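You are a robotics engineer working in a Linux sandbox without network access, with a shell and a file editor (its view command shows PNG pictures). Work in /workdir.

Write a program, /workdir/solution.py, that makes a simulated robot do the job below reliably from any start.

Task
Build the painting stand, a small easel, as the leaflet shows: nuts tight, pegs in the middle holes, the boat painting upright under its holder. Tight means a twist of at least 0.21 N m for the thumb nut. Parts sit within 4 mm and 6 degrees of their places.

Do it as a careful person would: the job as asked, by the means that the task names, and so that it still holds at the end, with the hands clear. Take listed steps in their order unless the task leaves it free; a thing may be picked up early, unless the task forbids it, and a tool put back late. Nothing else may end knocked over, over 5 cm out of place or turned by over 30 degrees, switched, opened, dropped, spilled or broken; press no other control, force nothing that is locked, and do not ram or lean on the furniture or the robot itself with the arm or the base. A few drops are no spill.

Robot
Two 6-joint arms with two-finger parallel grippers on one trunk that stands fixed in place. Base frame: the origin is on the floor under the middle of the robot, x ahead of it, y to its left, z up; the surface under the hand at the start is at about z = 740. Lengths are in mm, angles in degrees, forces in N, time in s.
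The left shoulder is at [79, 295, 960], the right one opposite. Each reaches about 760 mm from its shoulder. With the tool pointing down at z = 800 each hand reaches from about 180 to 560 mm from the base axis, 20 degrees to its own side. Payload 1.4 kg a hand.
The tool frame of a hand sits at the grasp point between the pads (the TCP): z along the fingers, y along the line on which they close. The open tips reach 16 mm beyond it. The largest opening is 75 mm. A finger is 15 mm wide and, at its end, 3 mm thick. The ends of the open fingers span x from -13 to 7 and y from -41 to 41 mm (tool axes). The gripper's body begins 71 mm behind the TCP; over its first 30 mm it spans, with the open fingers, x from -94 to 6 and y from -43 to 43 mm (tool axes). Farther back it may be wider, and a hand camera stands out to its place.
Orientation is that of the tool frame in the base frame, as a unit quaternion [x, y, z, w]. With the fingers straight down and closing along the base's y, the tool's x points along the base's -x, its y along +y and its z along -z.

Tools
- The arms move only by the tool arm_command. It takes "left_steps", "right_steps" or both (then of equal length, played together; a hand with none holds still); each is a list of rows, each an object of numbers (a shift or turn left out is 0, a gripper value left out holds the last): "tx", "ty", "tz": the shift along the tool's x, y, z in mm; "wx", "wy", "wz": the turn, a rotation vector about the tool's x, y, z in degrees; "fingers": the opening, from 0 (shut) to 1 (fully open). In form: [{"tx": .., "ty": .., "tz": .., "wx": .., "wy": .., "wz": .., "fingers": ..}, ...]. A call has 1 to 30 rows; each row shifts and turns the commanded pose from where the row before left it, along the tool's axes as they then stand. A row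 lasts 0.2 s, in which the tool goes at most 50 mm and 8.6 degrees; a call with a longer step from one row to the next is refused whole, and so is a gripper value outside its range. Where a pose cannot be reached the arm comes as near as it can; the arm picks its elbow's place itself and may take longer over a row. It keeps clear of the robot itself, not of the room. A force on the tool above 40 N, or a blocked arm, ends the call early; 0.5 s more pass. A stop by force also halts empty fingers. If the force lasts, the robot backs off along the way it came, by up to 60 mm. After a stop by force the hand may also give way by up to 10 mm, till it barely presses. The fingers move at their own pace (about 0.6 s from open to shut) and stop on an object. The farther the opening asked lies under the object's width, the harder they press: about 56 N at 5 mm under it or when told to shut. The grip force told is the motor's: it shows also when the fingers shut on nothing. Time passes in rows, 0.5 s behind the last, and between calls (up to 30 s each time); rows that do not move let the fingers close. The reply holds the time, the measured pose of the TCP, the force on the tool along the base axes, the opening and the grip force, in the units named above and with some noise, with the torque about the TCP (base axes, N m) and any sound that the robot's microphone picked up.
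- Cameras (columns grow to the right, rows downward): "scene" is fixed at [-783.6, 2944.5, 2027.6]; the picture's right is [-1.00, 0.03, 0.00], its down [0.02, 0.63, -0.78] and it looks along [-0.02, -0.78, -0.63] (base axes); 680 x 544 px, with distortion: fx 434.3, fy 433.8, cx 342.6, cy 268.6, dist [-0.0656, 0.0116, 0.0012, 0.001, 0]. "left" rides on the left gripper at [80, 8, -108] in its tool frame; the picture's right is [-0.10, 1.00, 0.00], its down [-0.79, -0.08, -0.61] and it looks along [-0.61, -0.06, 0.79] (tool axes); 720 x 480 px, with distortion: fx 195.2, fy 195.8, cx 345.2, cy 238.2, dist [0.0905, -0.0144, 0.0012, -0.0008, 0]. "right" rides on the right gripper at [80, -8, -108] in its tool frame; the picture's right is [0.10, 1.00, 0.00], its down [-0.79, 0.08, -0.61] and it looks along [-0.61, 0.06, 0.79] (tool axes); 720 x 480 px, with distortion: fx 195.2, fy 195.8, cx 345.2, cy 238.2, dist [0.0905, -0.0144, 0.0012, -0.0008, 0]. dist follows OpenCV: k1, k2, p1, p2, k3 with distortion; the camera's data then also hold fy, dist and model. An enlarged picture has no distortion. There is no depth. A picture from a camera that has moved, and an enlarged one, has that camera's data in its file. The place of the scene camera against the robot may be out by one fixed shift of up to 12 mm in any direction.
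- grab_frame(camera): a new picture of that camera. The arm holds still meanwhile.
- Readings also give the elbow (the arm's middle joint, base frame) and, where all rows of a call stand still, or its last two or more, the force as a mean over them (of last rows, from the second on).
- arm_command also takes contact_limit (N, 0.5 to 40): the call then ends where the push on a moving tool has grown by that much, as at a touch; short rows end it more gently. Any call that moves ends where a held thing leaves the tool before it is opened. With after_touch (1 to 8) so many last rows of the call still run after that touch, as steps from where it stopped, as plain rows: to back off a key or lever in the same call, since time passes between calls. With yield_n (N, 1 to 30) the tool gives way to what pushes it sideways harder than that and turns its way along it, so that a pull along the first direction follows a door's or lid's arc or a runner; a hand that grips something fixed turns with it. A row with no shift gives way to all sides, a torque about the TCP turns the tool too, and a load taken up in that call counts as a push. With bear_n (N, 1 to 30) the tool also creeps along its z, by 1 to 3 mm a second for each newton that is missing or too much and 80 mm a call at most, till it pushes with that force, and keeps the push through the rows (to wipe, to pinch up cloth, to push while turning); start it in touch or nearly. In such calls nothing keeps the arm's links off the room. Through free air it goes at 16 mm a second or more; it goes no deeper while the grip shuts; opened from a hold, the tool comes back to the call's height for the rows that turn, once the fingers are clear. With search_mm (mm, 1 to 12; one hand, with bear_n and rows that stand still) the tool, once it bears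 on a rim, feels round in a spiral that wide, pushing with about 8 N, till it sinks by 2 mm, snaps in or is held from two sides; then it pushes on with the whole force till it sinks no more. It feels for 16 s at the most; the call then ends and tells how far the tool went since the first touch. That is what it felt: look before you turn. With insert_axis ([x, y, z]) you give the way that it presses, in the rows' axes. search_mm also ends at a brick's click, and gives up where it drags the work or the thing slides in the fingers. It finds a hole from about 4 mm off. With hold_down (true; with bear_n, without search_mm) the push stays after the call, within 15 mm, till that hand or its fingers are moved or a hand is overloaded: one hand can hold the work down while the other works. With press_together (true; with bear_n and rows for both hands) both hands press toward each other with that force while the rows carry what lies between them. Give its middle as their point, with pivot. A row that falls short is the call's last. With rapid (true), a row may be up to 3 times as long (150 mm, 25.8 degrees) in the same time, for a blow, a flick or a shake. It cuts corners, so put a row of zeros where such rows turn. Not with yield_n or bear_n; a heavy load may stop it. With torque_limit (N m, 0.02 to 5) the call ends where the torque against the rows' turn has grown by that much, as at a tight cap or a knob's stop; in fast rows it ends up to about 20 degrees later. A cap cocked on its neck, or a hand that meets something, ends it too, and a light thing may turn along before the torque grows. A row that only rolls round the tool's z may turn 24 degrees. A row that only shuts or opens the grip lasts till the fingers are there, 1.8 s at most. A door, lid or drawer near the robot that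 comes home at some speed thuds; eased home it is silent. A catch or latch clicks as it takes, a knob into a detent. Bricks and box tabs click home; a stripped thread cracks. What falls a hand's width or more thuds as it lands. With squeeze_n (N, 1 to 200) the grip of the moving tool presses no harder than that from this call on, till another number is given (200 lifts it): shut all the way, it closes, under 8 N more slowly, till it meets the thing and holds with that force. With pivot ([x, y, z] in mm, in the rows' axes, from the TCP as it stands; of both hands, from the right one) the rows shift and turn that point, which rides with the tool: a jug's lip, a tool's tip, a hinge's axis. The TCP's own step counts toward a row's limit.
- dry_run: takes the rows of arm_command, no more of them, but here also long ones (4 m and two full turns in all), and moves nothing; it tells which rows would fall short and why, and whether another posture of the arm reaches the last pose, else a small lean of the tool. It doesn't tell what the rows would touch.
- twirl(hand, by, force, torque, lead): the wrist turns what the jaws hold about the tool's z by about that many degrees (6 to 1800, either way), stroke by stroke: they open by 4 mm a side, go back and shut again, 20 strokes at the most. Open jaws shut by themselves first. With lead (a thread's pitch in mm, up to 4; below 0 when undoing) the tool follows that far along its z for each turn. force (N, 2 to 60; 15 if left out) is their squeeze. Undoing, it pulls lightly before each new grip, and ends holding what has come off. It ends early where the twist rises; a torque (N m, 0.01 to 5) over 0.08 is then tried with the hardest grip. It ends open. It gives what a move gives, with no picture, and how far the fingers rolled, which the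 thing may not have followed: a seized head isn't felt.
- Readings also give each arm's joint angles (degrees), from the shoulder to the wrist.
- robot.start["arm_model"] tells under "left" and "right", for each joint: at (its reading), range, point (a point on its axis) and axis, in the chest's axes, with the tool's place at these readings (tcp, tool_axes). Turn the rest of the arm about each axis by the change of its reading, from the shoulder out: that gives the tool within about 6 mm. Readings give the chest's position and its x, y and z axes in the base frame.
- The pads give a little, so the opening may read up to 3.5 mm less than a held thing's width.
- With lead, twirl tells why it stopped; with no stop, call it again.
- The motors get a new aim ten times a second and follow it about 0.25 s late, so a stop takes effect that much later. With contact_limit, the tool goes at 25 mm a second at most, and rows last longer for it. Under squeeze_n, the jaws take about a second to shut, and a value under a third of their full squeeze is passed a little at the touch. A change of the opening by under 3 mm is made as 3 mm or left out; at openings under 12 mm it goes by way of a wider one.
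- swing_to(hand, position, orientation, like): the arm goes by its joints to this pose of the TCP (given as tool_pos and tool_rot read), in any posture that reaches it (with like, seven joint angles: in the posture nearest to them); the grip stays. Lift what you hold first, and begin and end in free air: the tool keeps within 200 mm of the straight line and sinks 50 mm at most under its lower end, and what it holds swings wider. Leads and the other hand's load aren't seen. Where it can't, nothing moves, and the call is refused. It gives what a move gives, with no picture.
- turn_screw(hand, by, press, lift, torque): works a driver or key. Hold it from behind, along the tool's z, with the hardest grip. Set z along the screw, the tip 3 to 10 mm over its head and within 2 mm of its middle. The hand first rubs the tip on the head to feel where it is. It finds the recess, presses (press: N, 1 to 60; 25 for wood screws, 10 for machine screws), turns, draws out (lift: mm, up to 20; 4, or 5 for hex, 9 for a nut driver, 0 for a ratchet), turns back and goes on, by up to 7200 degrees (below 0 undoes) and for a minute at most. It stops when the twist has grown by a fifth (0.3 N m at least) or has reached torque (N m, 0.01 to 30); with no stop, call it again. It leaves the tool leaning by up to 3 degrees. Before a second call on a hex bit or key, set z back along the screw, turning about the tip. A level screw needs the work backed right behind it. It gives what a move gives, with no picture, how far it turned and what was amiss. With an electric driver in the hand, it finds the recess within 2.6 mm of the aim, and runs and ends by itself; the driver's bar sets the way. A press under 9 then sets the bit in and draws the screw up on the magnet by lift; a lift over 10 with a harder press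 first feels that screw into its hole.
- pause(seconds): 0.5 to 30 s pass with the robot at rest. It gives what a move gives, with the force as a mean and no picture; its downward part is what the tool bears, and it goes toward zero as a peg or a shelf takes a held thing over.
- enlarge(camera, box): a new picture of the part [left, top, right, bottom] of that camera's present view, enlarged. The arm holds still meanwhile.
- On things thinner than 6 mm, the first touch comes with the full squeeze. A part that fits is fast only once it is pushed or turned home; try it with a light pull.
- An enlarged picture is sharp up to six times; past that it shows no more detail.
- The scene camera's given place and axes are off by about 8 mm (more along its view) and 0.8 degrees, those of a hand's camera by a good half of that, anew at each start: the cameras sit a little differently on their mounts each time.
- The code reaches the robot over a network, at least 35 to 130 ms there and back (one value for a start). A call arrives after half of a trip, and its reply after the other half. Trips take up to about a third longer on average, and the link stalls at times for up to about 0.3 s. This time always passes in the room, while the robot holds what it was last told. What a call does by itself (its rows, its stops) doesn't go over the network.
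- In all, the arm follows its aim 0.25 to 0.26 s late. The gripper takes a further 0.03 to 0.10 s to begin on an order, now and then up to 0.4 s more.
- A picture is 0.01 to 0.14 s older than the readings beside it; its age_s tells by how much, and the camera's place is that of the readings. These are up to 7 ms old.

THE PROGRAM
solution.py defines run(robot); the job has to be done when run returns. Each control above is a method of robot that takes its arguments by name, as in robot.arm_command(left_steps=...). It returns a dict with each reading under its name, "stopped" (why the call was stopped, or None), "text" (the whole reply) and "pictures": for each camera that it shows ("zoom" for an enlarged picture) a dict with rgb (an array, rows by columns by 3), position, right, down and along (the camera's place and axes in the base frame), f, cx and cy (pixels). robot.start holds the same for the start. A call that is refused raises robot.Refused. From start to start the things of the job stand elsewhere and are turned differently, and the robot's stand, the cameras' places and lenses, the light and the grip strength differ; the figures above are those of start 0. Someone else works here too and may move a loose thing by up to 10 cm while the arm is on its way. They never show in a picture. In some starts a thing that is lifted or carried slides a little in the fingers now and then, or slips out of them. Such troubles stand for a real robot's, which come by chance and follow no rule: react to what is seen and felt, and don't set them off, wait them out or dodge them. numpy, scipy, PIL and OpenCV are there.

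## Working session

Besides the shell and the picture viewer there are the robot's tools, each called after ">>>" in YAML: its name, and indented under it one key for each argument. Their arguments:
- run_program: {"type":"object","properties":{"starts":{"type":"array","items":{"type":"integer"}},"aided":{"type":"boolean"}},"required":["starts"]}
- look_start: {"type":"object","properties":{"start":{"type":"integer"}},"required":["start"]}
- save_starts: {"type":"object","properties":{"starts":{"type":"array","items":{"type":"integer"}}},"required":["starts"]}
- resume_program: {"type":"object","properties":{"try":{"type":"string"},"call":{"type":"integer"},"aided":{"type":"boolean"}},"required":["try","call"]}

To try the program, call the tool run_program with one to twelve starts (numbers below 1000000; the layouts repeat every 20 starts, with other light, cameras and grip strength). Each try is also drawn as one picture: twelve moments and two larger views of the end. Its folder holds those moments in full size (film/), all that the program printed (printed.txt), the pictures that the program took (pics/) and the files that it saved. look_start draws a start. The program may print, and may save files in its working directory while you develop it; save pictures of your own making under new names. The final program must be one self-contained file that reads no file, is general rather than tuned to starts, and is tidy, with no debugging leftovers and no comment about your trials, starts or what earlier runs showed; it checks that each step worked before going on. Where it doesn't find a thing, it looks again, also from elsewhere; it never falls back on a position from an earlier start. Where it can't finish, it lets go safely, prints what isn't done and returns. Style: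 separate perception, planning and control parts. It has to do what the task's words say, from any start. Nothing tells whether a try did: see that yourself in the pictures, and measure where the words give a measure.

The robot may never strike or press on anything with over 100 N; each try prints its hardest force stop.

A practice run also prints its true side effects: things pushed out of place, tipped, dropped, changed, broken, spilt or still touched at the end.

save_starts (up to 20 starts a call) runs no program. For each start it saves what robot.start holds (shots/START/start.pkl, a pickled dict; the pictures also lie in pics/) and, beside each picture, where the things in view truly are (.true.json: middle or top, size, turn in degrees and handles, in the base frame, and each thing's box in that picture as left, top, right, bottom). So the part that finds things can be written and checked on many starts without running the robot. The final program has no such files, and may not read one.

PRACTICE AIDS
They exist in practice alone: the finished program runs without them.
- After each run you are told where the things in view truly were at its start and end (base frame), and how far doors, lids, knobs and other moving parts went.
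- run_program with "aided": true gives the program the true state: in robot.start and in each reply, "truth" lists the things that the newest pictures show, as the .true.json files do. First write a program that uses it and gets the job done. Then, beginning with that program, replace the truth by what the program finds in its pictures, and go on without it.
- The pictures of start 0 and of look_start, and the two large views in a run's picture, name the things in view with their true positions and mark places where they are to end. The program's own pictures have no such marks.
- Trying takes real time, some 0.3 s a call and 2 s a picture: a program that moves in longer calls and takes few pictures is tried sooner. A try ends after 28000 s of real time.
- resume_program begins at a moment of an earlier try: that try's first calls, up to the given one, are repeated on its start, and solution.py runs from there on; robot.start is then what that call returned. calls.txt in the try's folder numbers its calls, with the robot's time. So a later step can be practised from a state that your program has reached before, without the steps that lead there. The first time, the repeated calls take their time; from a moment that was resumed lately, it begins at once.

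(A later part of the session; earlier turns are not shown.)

```bash
cd /workdir && ls src dev && wc -l src/* && cat build.sh && cat src/80_skills.py
```

```text
dev:
bp.py
cal1.py
cal2.py
cal3.py
cal4.py
d0.py
d1.py
d2.py
d3.py
e1.py
ed.py
f1.py
harness.py
k.py
k1.py
kin0.py
lay.py
m1.py
m2.py
m3.py
m4.py
m5.py
meas_base.py
meas_base2.py
o1.py
o2.py
o3.py
o4.py
off.py
p1.py
p2.py
p3.py
p4.py
p5.py
p6.py
r2.py
reach1.py
sim.py
t1.py
t10.py
t11.py
t2.py
t3.py
t4.py
t5.py
t6.py
t7.py
t8.py
t9.py
util.py

src:
10_geometry.py
20_kit.py
30_arm.py
40_view.py
42_fit.py
44_estimate.py
46_find.py
50_scene.py
60_plan.py
62_grasp.py
64_steps.py
66_spots.py
70_hand.py
80_skills.py
85_build.py
90_job.py
   180 src/10_geometry.py
    87 src/20_kit.py
    91 src/30_arm.py
   135 src/40_view.py
    94 src/42_fit.py
   174 src/44_estimate.py
   116 src/46_find.py
   255 src/50_scene.py
   151 src/60_plan.py
   222 src/62_grasp.py
    40 src/64_steps.py
    71 src/66_spots.py
   174 src/70_hand.py
   236 src/80_skills.py
   357 src/85_build.py
    28 src/90_job.py
  2411 total
#!/bin/bash
cd /workdir
cat src/*.py > lib.py
if [ -n "$1" ]; then cat lib.py dev/harness.py $1 > solution.py; else cp lib.py solution.py; fi
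python3 -c "import ast;ast.parse(open('solution.py').read())"


# =============================================================================
# Control: looking, taking and laying down
# =============================================================================

FINGER_BOX, WIDE_BOX = (200, 170, 490, 330), (130, 0, 570, 290)
PARKED = ((270, 400, 1000), 8, 0)
SURVEY = [PARKED, ((420, 380, 1050), 0, 27), ((400, 130, 1050), -12, 25), ((290, 110, 1015), -22, 14), ((260, 170, 1000), -8, -2)]
PATCHES = [np.array((x, y)) for x in (270, 460, 640) for y in range(-480, 481, 240)]


def stance(hand, position, yaw, pitch):
    """The posture for a tool pose that is given for the left hand, mirrored for the right one."""
    return joints(hand.side, tool_pose(np.multiply(position, (1, hand.side, 1)), hand.side * yaw, pitch))


class Worker:
    """Both hands, with what they know of the table."""

    def __init__(self, robot):
        self.robot = robot
        at_rest = robot.pause(seconds=1.0)
        self.hands = [Hand(robot, name, at_rest) for name in SIDE]
        self.hands[0].other, self.hands[1].other = self.hands[::-1]
        self.scene = Scene(self.hands)
        self.rng = np.random.default_rng(0)

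    def space(self, hand):
        return Space(hand, self.scene.obstacles(but=(hand.load,)), load_points(hand))

    def go(self, hand, q, opening=None):
        """Bring a hand to a posture round all that is known; the other one makes way if it has to."""
        q, narrow = reachable(q), min(hand.width, WIDEST if opening is None else opening)
        if Space(hand, []).room(q, narrow)[0] < MARGIN and hand.other.load is None:
            self.park(hand.other)
        path = self.space(hand).path(hand.q, q, narrow, self.rng)
        if path is None:
            raise Trouble(f"the {hand.name} hand has no free way")
        if hand.travel(path, opening if opening == narrow else None):
            raise Trouble(f"the {hand.name} hand met something on its way")
        if opening is not None and opening > narrow:
            hand.grip(opening)

    def park(self, hand):
        q = stance(hand, *PARKED)
        if np.abs(q - hand.q).max() > 3:
            path = self.space(hand).path(hand.q, q, hand.width, self.rng)
            if path is None or hand.travel(path):
                raise Trouble(f"the {hand.name} hand cannot get clear")

    def survey(self):
        """Look the table over from well above it; find the kit and learn the arms' errors."""
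        for hand in self.hands:
            self.scene.see_fingers(hand.picture(FINGER_BOX))
        for hand in sorted(self.hands, key=lambda hand: -abs(hand.tool()[1, 3])):
            hand.travel([stance(hand, *PARKED)])
        shots = []
        for aside in ((0, 0, 0), (-30, 50, 0), (10, -50, 0)):
            for hand in self.hands:
                for position, yaw, pitch in SURVEY:
                    hand.travel([stance(hand, np.add(position, aside), yaw, pitch)])
                    shots.append(hand.picture(WIDE_BOX))
                hand.travel([stance(hand, *PARKED)])
            if self.scene.find_base(shots):
                return self.scene.find_rest(shots)
        raise Trouble("the base is not to be seen")

    def view(self, hand, points, **wishes):
        """Go where the hand's camera sees these points, and take a picture."""
        blinds = [*self.scene.bodies(), (TRUNK, hand.stand())] + [(shape, hand.other.tool()) for shape in gripper(round(hand.other.width))]
        space = self.space(hand)
        for q in space.viewpoints(points, blinds=blinds, **wishes)[:4]:
            path = space.path(hand.q, q, hand.width, self.rng)
            if path is not None:
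                if hand.travel(path):
                    raise Trouble(f"the {hand.name} hand met something on its way")
                return hand.picture_of(points, 35)
        return None

    def search(self, thing):
        """Look for a lost thing from new viewpoints: where it was last, and then all over the table."""
        last, shots = thing.middle[:2], []
        for spot in [last, last, *sorted(PATCHES, key=lambda spot: np.linalg.norm(spot - last))]:
            hand, middle = self.hands[int(spot[1] < 0)], np.r_[spot, TABLE + 5]
            self.park(hand.other)
            shot = self.view(hand, middle + ring(70 + thing.shape.size.max() / 3, 8), distance=290 + 0.7 * thing.height,
                             unlike=[unit(shot.pose[:3, 3] - middle) for shot in shots[-1:]])
            if shot:
                shot.blinds = [(tall.shape, tall.pose) for tall in self.scene.things if tall.height]
                shots.append(shot)
                if len(shots) > 1 and self.scene.find_lost(thing, shots):
                    return
        raise Trouble(f"the {thing.kind.name} is not to be found")

    def inspect(self, thing):
        """Look at a tall thing from the front, and search for it if it does not show."""
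        hand = self.hands[int(thing.middle[1] < 0)]
        self.park(hand.other)
        self.scene.loosen(thing, on_table(thing.pose, 4, 2))
        shot = self.view(hand, thing.corners[::len(thing.corners) // 30 + 1], toward=thing.pose[:3, :3] @ (0, -0.7, 1),
                         distance=130 + thing.shape.size.max())
        if shot and not self.scene.sight(shot, thing):
            self.scene.lose(thing)
            self.search(thing)

    def confirm(self, hand, thing):
        """Make sure that a thing lies on the table where it is believed to, unless the robot itself hides it."""
        shot = hand.picture_of(thing.corners)
        if len(Outline(shot, thing.shape, thing.pose, shot.robot).pixels) < 30:
            return
        self.scene.loosen(thing, doubt((2.5, 2.5, 1), (0.3, 0.3, 2), inv(thing.pose) @ shift(*thing.middle)))
        if not (self.scene.sight(shot, thing) and self.scene.lies_there(shot, thing)):
            self.scene.lose(thing)
            raise Trouble(f"the {thing.kind.name} is not where it was")

    def seize(self, move):
        """Go in from just before a thing, and shut the fingers on it."""
        hand, thing = move.hand, move.thing
        tool = thing.pose @ move.pick
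        hand.glide(tool, [PAD], unit(Z - tool[:3, 2]), (18, 5, 0), within=1.0, tries=2)
        hand.grip(0, squeeze_n=200)
        if not -5 < hand.width - move.width < 3:
            hand.grip(move.opening)
            hand.withdraw()
            raise Trouble(f"the grip on the {thing.kind.name} is amiss")
        slid = (inv(tool) @ hand.tool())[:3, 3] * (1, 0, 1)
        hold = inv(move.tool @ shift(*slid))
        self.scene.put(thing, hold, doubt((1.2, 0.4, 1.2), (1, 2, 1), inv(hold) @ shift(*PAD)), hand)
        hand.load, hand.span, hand.slipped = thing, hand.width, False

    def take(self, move):
        hand, thing = move.hand, move.thing
        self.park(hand.other)
        self.go(hand, hand.solve(backed(thing.pose @ move.pick, 45)), move.opening)
        self.confirm(hand, thing)
        self.seize(move)
        hand.line(raised(hand.tool(), 45), roughly=True)
        self.check_hold(hand)

    def check_hold(self, hand):
        """Make sure that the load is still held, and see how it sits in the fingers."""
        thing = hand.load
        if not hand.holds:
            raise Slipped(f"the {thing.kind.name} has slipped out of the fingers")
        self.scene.loosen(thing, in_fingers(thing, 2.5, 3))
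        return self.scene.sight(hand.picture_of(thing.corners), thing)

    def release(self, hand, wider=11):
        """Open the fingers; the load stays where it is believed to be."""
        thing = hand.load
        self.scene.put(thing, thing.pose, doubt(2.5, 2.5, shift(*thing.shape.middle)))
        hand.load = None
        hand.grip(min(hand.span + wider, WIDEST))

    def lay_down(self, hand, pose):
        thing = hand.load
        self.go(hand, hand.solve(raised(pose, 40) @ inv(thing.place.pose)))
        self.check_hold(hand)
        tool = pose @ inv(thing.place.pose)
        hand.glide(tool, [PAD], Z, (15, 6), tries=0)
        hand.line(raised(tool, -2), 4)
        hand.relax()
        self.release(hand, 16)
        hand.withdraw()
        self.scene.put(thing, pose, on_table(pose, 3, 3))
        self.confirm(hand, thing)

    def put_away(self, hand):
        """Lay the load down on any free spot, whichever way up the grasp allows."""
        thing = hand.load
        space = Space(hand, self.scene.bodies(but=(thing,)), other=False)
        for rest in thing.kind.rests[thing.kind.raised:]:
            poses = [pose @ same for pose, _ in stops_for(self.scene, thing, rest) for same in thing.kind.alike]
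            (merit,), (best,) = Goal(poses).merit(space, inv(thing.place.pose)[None], [hand.span])
            if np.isfinite(merit):
                return self.lay_down(hand, poses[best])
        raise Trouble(f"there is no spot for the {thing.kind.name}")

    def clear_away(self, thing, site):
        """Lay a thing down on a handy spot off the building site. Returns whether there is a grasp for that."""
        move = move_aside(self.scene, self.hands, thing, site)
        if np.isfinite(move.merit):
            self.take(move)
            self.lay_down(move.hand, move.pose)
        return np.isfinite(move.merit)

    def drag(self, thing):
        """Draw a thing along the table with shut fingers, to where it is easier to take."""
        plan = drags(self.scene, self.hands, thing)
        if plan is None:
            raise Trouble(f"no grasp brings the {thing.kind.name} to its place")
        hand, touch, way = plan
        self.park(hand.other)
        self.go(hand, hand.solve(raised(thing.pose @ touch, 30)), 0)
        self.confirm(hand, thing)
        tool, tip = thing.pose @ touch, np.r_[thing.middle[:2], thing.corners[:, 2].max()]
        hand.glide(tool, [PAD], Z, (12, 4, 0), within=1.5, tries=2)
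        lag = hand.lag
        for share in np.linspace(0, 1, 7):
            force = 4.5 * (0.5 * unit(way) * (share > 0) - Z)
            hand.press(shift(*way * share - 2 * Z) @ tool, lag + hand.lean(force, tip + way * share))
        hand.relax()
        hand.line(raised(hand.tool(), 35), roughly=True)
        pose = shift(*way) @ thing.pose
        self.scene.put(thing, pose, on_table(pose, 8, 6))
        self.confirm(hand, thing)

    def fetch(self, things, goal):
        """Take one of these things so that it can be brought to the goal. If need be,
        it is first drawn nearer or laid down once more. Returns the move that is under way."""
        for _ in range(6):
            if things[0].kind.name == "painting":
                self.inspect(things[0])
            move = next_move(self.scene, self.hands, things, goal)
            if np.isfinite(move.merit):
                self.take(move)
                if move.last:
                    return move
                self.lay_down(move.hand, move.pose)
                things = [move.thing]
            else:
                self.drag(min(things, key=lambda thing: thing.middle[0]))
        raise Trouble(f"no grasp brings the {things[0].kind.name} to its place")

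    def stand_back(self):
        """Empty the hands and bring them clear."""
        for hand in self.hands:
            hand.relax()
            hand.bound = ()
            if hand.holds:
                self.put_away(hand)
            elif hand.load:
                self.scene.lose(hand.load)
                hand.load = None
            self.park(hand)
```

```bash
cd /workdir && cat src/85_build.py src/90_job.py
```

```text
# =============================================================================
# Control: fitting the parts to the easel
# =============================================================================

SEATED = 2.5                                      # mm that a part may seem to be out and still be home
SNUG, TIGHT = 0.17, 0.29                          # N m beyond the twist of a free nut


class Builder(Worker):
    def __init__(self, robot):
        super().__init__(robot)
        self.move = None                          # the one that last brought a part to the easel
        self.threaded = False                     # whether that is a nut that has caught its thread

    @property
    def easel(self):
        return self.scene.named("base")[0]

    def way(self, seat):
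        return self.easel.pose[:3, :3] @ seat.way

    def tool_at(self, hand, pose):
        """The tool's pose that has the load at this pose on the easel."""
        return self.easel.pose @ pose @ inv(hand.load.place.pose)

    def offset(self, thing, seat, home):
        """Where a part's tips are from home, in the easel's axes."""
        tip = seat.tips.mean(0)
        return apply(inv(self.easel.pose) @ thing.pose @ inv(home), tip) - tip

    def out(self, thing, seat, home):
        """How far a part is still out of its seat."""
        return self.offset(thing, seat, home) @ seat.way

    def joint(self, thing, seat, out):
        """Points of a part and of the easel near where they meet when it is this far out.
        Both may have given way there since they were last seen."""
        spots = apply(self.easel.pose @ seat.out(out), seat.tips)
        near = []
        for body, mm, degrees in ((self.easel, 1.8, 0.4), (thing, 0.7, 0.2)):
            self.scene.loosen(body, doubt(mm, degrees, inv(body.pose) @ shift(*spots.mean(0))))
            points = apply(body.pose, body.shape.skin)
            points = points[apart(points, 0, spots, 0) < 70]
            near.append(points[::len(points) // 25 + 1])
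        return np.vstack(near)

    def glance(self, hand, thing, seat, out):
        """See a part and the easel from where the hand is. Returns whether both showed."""
        return self.scene.sight(hand.picture_of(self.joint(thing, seat, out)), self.easel, thing)

    def watch(self, hand, thing, seat, out, views):
        """See a part and the easel from several sides. Returns how many of the views showed both."""
        points, ways, seen = self.joint(thing, seat, out), [self.way(seat)], 0
        toward = self.easel.pose[:3, :3] @ (self.rng.normal(0, 0.15), -1, 0.9)
        while seen < views and len(ways) < views + 3:
            shot = self.view(hand, points, toward=toward, distance=max(200.0, np.ptp(seat.tips[:, 0])), unlike=ways)
            if shot is None:
                break
            ways.append(unit(shot.pose[:3, 3] - points.mean(0)))
            seen += self.scene.sight(shot, self.easel, thing)
        return seen

    def look_at(self, hand, thing, seat, out):
        """Find a part on the easel that the hand has let go; a loose one is best seen from the front."""
        sightings = self.easel.sightings
        seen = seat.loose and self.watch(hand.other, thing, seat, out, 2)
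        if not (seen or self.glance(hand, thing, seat, out) or self.watch(hand.other, thing, seat, out, 1)):
            if self.easel.sightings == sightings:
                raise Trouble("the easel is not where it was")
            self.scene.lose(thing)
            raise Trouble(f"the {thing.kind.name} does not show on the easel")

    def set_up(self):
        """Stand the base where both hands can build on it, moving parts aside that are in the way."""
        for _ in range(6):
            (site, *_), (merit, *_) = building_sites(self.scene, self.hands)
            if site_merit(self.scene, self.hands, self.easel.pose[None])[0] > merit - 3:
                return
            blocking = [thing for thing in self.scene.things if thing is not self.easel and beside(site, thing) < CLEAR]
            if not blocking:
                move = self.fetch([self.easel], Goal(site))
                return self.lay_down(move.hand, move.pose)
            if not self.clear_away(blocking[0], site):
                self.drag(blocking[0])
        raise Trouble("there is no room to build")

    def gather(self):
        """Bring nearer the small parts that the growing easel would put out of easy reach;
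        the painting has to make way if it stands too close to one."""
        site, painting = self.easel.pose, self.scene.named("painting")[0]
        easel = [(seat.kind.shape, site @ seat.pose) for seat in SEATS.values()]
        for thing in self.scene.named("nut") + self.scene.named("holder"):
            if Router(self.scene, self.hands, thing, easel).ease() < 0.5 and not self.clear_away(thing, site):
                if np.linalg.norm((painting.middle - thing.middle)[:2]) < 160:
                    self.inspect(painting)
                    self.clear_away(painting, site)
                    self.clear_away(thing, site)

    def line_up(self, hand, seat, home, stages):
        tool = self.tool_at(hand, home)
        hand.glide(tool, apply(inv(tool) @ self.easel.pose, seat.tips), self.way(seat), stages)

    def draw_back(self, hand, seat, home, out):
        """Pull the held part straight back till it is at least this far out."""
        mm = out - self.out(hand.load, seat, home)
        if mm > 4:
            hand.glide(hand.tool(), [PAD], self.way(seat), np.linspace(0, mm, int(mm / 15) + 5)[1:], tries=0)

    def take_aim(self, hand, seat, home, out):
        """Learn how the held part stands to the easel while it is about this far out."""
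        seen = 0
        if seat.twist:
            for angle in (-seat.twist, 0):
                self.line_up(hand, seat, home @ turn(Z, angle), (out + 4,))
                seen += self.glance(hand, hand.load, seat, out)
        else:
            self.glance(hand, hand.load, seat, out)
        if not (seen or self.watch(hand.other, hand.load, seat, out, 2)):
            raise Trouble(f"the {seat.kind.name} and its place cannot be seen together")

    def loosens(self, hand, seat, home):
        """Wiggle a part that is stuck; wider and wider if it is well inside. Returns whether it went on."""
        out = self.out(hand.load, seat, home)
        radii = (3, 5, 7) if out < seat.depths[0] - 6 else (2.5,)
        for radius in () if seat.loose or seat.twist or out < SEATED else radii:
            hand.wiggle(self.way(seat), radius)
            print('    wiggle',radius,self.offset(hand.load,seat,home)@BEAM[:3,:3],round(hand.force@self.way(seat),1)) if VERB[0] else 0
            if self.out(hand.load, seat, home) < out - 2.5:
                return True
        return False

    def slide_in(self, hand, seat, home, until):
        """Push the part in by short steps, setting it straight anew at each one, till it is only
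        this far out or goes no farther under the seat's force."""
        step, force, lag = 3.5, 0, hand.lag
        for _ in range(70):
            out = self.out(hand.load, seat, home)
            if out < until + 0.7:
                break
            ahead = [out - depth for depth in (*seat.depths, 0) if depth < out + 5]
            step = min(step, max(min(ahead, default=0) - 2, 3), max(out - until, 2))
            tip = apply(self.easel.pose @ seat.out(out), seat.tips.mean(0))
            hand.press(self.tool_at(hand, seat.out(out - step) @ home), lag + hand.lean(-force * self.way(seat), tip))
            print('   ',self.offset(hand.load,seat,home)@BEAM[:3,:3],force,hand.force@self.easel.pose[:3,:3]@BEAM[:3,:3]) if VERB[0]>1 else 0
            if out - self.out(hand.load, seat, home) > 0.4 * step + 0.3:
                step, force, lag = min(1.6 * step, 14), max(force - 1, 0), lag if force else hand.lag
            elif force < seat.force:
                step, force = 2, min(force + 2, seat.force)
            elif not self.loosens(hand, seat, home):
                break

    def push(self, hand, seat, home, until):
        """Slide the part in, and look how far it truly is still out."""
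        thing = hand.load
        self.slide_in(hand, seat, home, until)
        hand.relax()
        self.check_hold(hand)
        out = max(self.out(thing, seat, home), seat.depths[-1] / 3)
        self.scene.loosen(self.easel, on_table(self.easel.pose, 2, 1))
        if not self.glance(hand, thing, seat, out):
            self.watch(hand.other, thing, seat, out, 1)
        return self.out(thing, seat, home)

    def insert(self, hand, seat, home):
        """Bring the held part home, by way of each place where it meets the easel.
        It is drawn back and aimed anew only as long as it has not gone in there."""
        out, astray = self.out(hand.load, seat, home), False
        for depth, until in zip(seat.depths, [depth + 10 for depth in seat.depths[1:]] + [seat.thread - 5]):
            for attempt in range(6):
                aim = home
                if out > depth - 5 or astray or seat.loose or seat.twist:
                    self.draw_back(hand, seat, home, depth + 10)
                    self.take_aim(hand, seat, home, depth + 5)
                    aside = self.rng.normal(0, 0.3 * attempt, 3)
                    aim = shift(*aside - seat.way * (aside @ seat.way)) @ home
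                    self.line_up(hand, seat, aim, (depth + 9, depth + 6, depth + 3))
                else:
                    self.watch(hand.other, hand.load, seat, min(out, depth), 2)
                out = self.push(hand, seat, aim, until)
                astray = until < 10 and np.linalg.norm(self.offset(hand.load, seat, home) - max(out, -2) * seat.way) > 6
                print('  pushed',round(out,1),'astray'*int(astray))
                if not astray and out < max(until, seat.thread) + SEATED + 4 * (until > 10) + 2 * seat.loose:
                    break
            else:
                raise Trouble(f"the {seat.kind.name} will not go in")

    def nudge(self, hand, seat, pose, mm):
        """Aim the held part this much farther out, and read the push on it at rest."""
        hand.line(self.tool_at(hand, seat.out(self.out(hand.load, seat, pose) + mm) @ pose), rest=2)
        return hand.force @ self.way(seat)

    def catch_thread(self, hand, seat, home):
        """Turn the held nut while pressing it on its stud. Returns whether it then withstands a light pull."""
        nut = hand.load
        for angle in range(0, seat.twist + 1, 15):
            pose = home @ turn(Z, -angle)
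            push = self.nudge(hand, seat, pose, -0.3)
            for _ in range(3 if angle < seat.twist else 0):
                if push < seat.force:
                    push = self.nudge(hand, seat, pose, -1.8)
        hand.relax()
        self.glance(hand, nut, seat, seat.thread)
        pressed = self.out(nut, seat, home)
        for _ in range(3):
            if self.nudge(hand, seat, pose, 3.5) < -5 or self.out(nut, seat, home) > pressed + 4:
                break
        self.glance(hand, nut, seat, seat.thread)
        print('   pull',round(pressed,1),round(self.out(nut, seat, home),1),hand.force @ self.way(seat))
        if self.out(nut, seat, home) > pressed + 2:
            self.line_up(hand, seat, pose, (seat.depths[0] + 6,))
            return False
        self.threaded = True
        hand.relax()
        self.slide_in(hand, seat, pose, seat.thread - 5)
        hand.relax()
        return True

    def start_nut(self, hand, seat, home):
        """Set the held nut on its stud, again and again till it has caught the thread."""
        for _ in range(8):
            if np.linalg.norm(self.offset(hand.load, seat, home) - seat.thread * seat.way) > 4:
                self.insert(hand, seat, home)
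            if self.catch_thread(hand, seat, home):
                return
        raise Trouble("the nut does not catch its thread")

    def screw_down(self, hand, seat, nut, home):
        """Run a started nut down stroke by stroke, and tighten it."""
        self.look_at(hand, nut, seat, seat.thread)
        if np.linalg.norm(self.offset(nut, seat, home) - seat.thread / 2 * seat.way) > 8:
            self.threaded = False
            raise Trouble("the nut has not stayed on its stud")
        self.park(hand.other)
        tools = strokes(Space(hand, self.scene.bodies(but=(nut,))), self.easel.pose @ home @ shift(z=1))
        if len(tools) < 6:
            raise Trouble("the nut is out of reach")
        free, open_width = [], hand.opening
        for _ in range(int(440 / len(tools))):
            self.regrip(hand, tools, open_width, 25)
            stopped = hand.play(hand.solve(tools[1:]), torque_limit=SNUG)
            if stopped and self.tighten(hand, seat, tools, open_width, np.median(free or [0.1])):
                return
            free.append(self.twist(hand, seat))
        raise Trouble("the nut does not get tight")

    def twist(self, hand, seat):
        """The torque in N m against a clockwise turn about a seat's axis."""
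        lever = hand.tool()[:3, 3] - apply(self.easel.pose, seat.tips[0])
        return (hand.torque + np.cross(lever / 1000, hand.force)) @ self.way(seat)

    def regrip(self, hand, tools, open_width, squeeze):
        """Open, go back to the start of a stroke, and take hold of the nut again."""
        hand.grip(open_width)
        here = int(np.argmin([gap(hand.tool(), tool)[1] for tool in tools]))
        if max(gap(hand.tool(), tools[here])) > 8:
            hand.line(tools[here])
        hand.play(hand.solve(tools[here::-1]))
        hand.glide(tools[0], [PAD], Z, (0,), within=1.5, tries=1)
        hand.grip(0, squeeze_n=squeeze)
        if abs(hand.width - NUT.size[0]) > 4:
            raise Trouble("the nut is not between the fingers")

    def tighten(self, hand, seat, tools, open_width, free):
        """Turn on by small steps till the twist is well over what is asked, bearing down so that
        the easel does not turn along. Returns whether it got there."""
        self.regrip(hand, tools, open_width, 200)
        lead, twists = hand.aim - hand.q + hand.lean(-7 * self.way(seat), apply(hand.tool(), PAD)), [0.0, 0.0]
        for tool in (blend(a, b, share / 3) for a, b in zip(tools[:7], tools[1:]) for share in (1, 2, 3)):
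            hand.play([hand.solve(tool) + lead] * 3)
            twists.append(self.twist(hand, seat) - free)
            if np.mean(twists[-3:]) > TIGHT:
                break
        print('   twists',round(free,2),np.round(twists,2).tolist())
        hand.relax()
        return np.mean(twists[-3:]) > TIGHT - 0.03

    def sits(self, hand, seat, thing, home):
        """Look at a part that was let go. Returns whether it sits in its place."""
        self.scene.put(thing, self.easel.pose @ home, doubt(2.5, 2, shift(*thing.shape.middle)))
        self.look_at(hand, thing, seat, seat.depths[-1] / 2)
        print('result', thing.kind.name, self.offset(thing,seat,home)@BEAM[:3,:3], to_step(inv(self.easel.pose @ home) @ thing.pose)[3:])
        offset, out = self.offset(thing, seat, home), self.out(thing, seat, home)
        return (-6 < out < 3 and np.linalg.norm(offset - out * seat.way) < (3.5 if seat.loose else 7)
                and gap(self.easel.pose @ home, thing.pose)[1] < 7)

    def bring_home(self, move, seat):
        """Put the held part in and let it go. One that will not go in is drawn out again."""
        hand, home = move.hand, move.pose
        tools = [self.tool_at(hand, seat.out(out) @ home) for out in (*np.arange(0, seat.depths[0], 60), seat.depths[0] + 12)]
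        hand.bound = hand.solve(np.array([*tools, backed(tools[0], 45)]))
        try:
            self.check_hold(hand)
            (self.start_nut if seat.twist else self.insert)(hand, seat, home)
            move.pick = move.tool = inv(move.thing.place.pose)
        except Slipped as slip:
            print("Trouble:", slip)
        except Trouble:
            if not self.threaded:
                self.draw_back(hand, seat, home, seat.depths[0] + 12)
                raise
        self.release(hand)
        if not self.threaded:
            hand.withdraw()

    def come_with_part(self, seat):
        """Come up to a seat with its part. One that was left on the easel is taken
        up again where it is, unless it needs no more pushing in."""
        move = self.move
        if move and move.thing in self.scene.things and move.thing.aloft:
            self.park(move.hand.other)
            self.scene.put(move.thing, self.easel.pose @ move.pose, doubt(0, 0))
            self.go(move.hand, move.hand.solve(backed(move.thing.pose @ move.pick, 45)), spread(move.width))
            if self.sits(move.hand, seat, move.thing, move.pose):
                self.threaded = bool(seat.twist)
            elif not self.threaded:
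                self.seize(move)
        else:
            move = self.fetch(self.scene.named(seat.kind.name), seat.goal(self.easel.pose))
            move.pose = inv(self.easel.pose) @ move.pose @ turn(Z, seat.twist)
            self.move, self.threaded = move, False
            self.go(move.hand, move.hand.solve(self.tool_at(move.hand, shift(*seat.entry) @ move.pose)))
        return move

    def fit(self, seat):
        """Bring a part to its seat and see that it sits there; from then on it is one with the easel."""
        move = self.come_with_part(seat)
        hand, thing, home = move.hand, move.thing, seat.pose if seat.loose else move.pose
        if hand.load:
            self.bring_home(move, seat)
        if self.threaded:
            try:
                self.screw_down(hand, seat, thing, home)
            finally:
                hand.grip(spread(move.width))
                hand.withdraw()
        hand.bound = ()
        if not self.sits(hand, seat, thing, home) or (seat.twist and not self.threaded):
            raise Trouble(f"the {seat.kind.name} does not sit in its place")
        self.scene.remove(thing)
        self.easel.shape = self.easel.shape.joined(thing.shape, home)

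    def recover(self):
        """Empty the hands, make sure of where the easel stands, and find what is lost."""
        self.stand_back()
        for easel in self.scene.named("base"):
            self.inspect(easel)
        while self.scene.lost:
            thing = self.scene.lost[0]
            try:
                self.search(thing)
            except Trouble:
                if not (self.move and thing is self.move.thing):
                    raise
                self.scene.lost.remove(thing)     # not on the table, so it is looked for on the easel once more
                self.scene.add(thing)


# =============================================================================
# The job
# =============================================================================

def persist(builder, step, remedy, attempts):
    """Do a step, with a remedy after each trouble. Returns whether it got done."""
    for attempt in range(attempts):
        try:
            if attempt or builder.scene.lost:
                remedy()
            step()
            return True
        except (Trouble, builder.robot.Refused) as trouble:
            print("Trouble:", trouble)
    return False


def run(robot):
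    builder = Builder(robot)
    steps = [("finding the parts", builder.survey), ("base", builder.set_up), ("laying the parts ready", builder.gather),
             *((name, functools.partial(builder.fit, seat)) for name, seat in SEATS.items())]
    while steps and persist(builder, steps[0][1], builder.recover, 10):
        steps.pop(0)
    if not persist(builder, builder.stand_back, lambda: None, 3):
        print("The hands could not be brought clear.")
    print("Not done: " + ", ".join(name for name, _ in steps) if steps else "The stand is built.")
```

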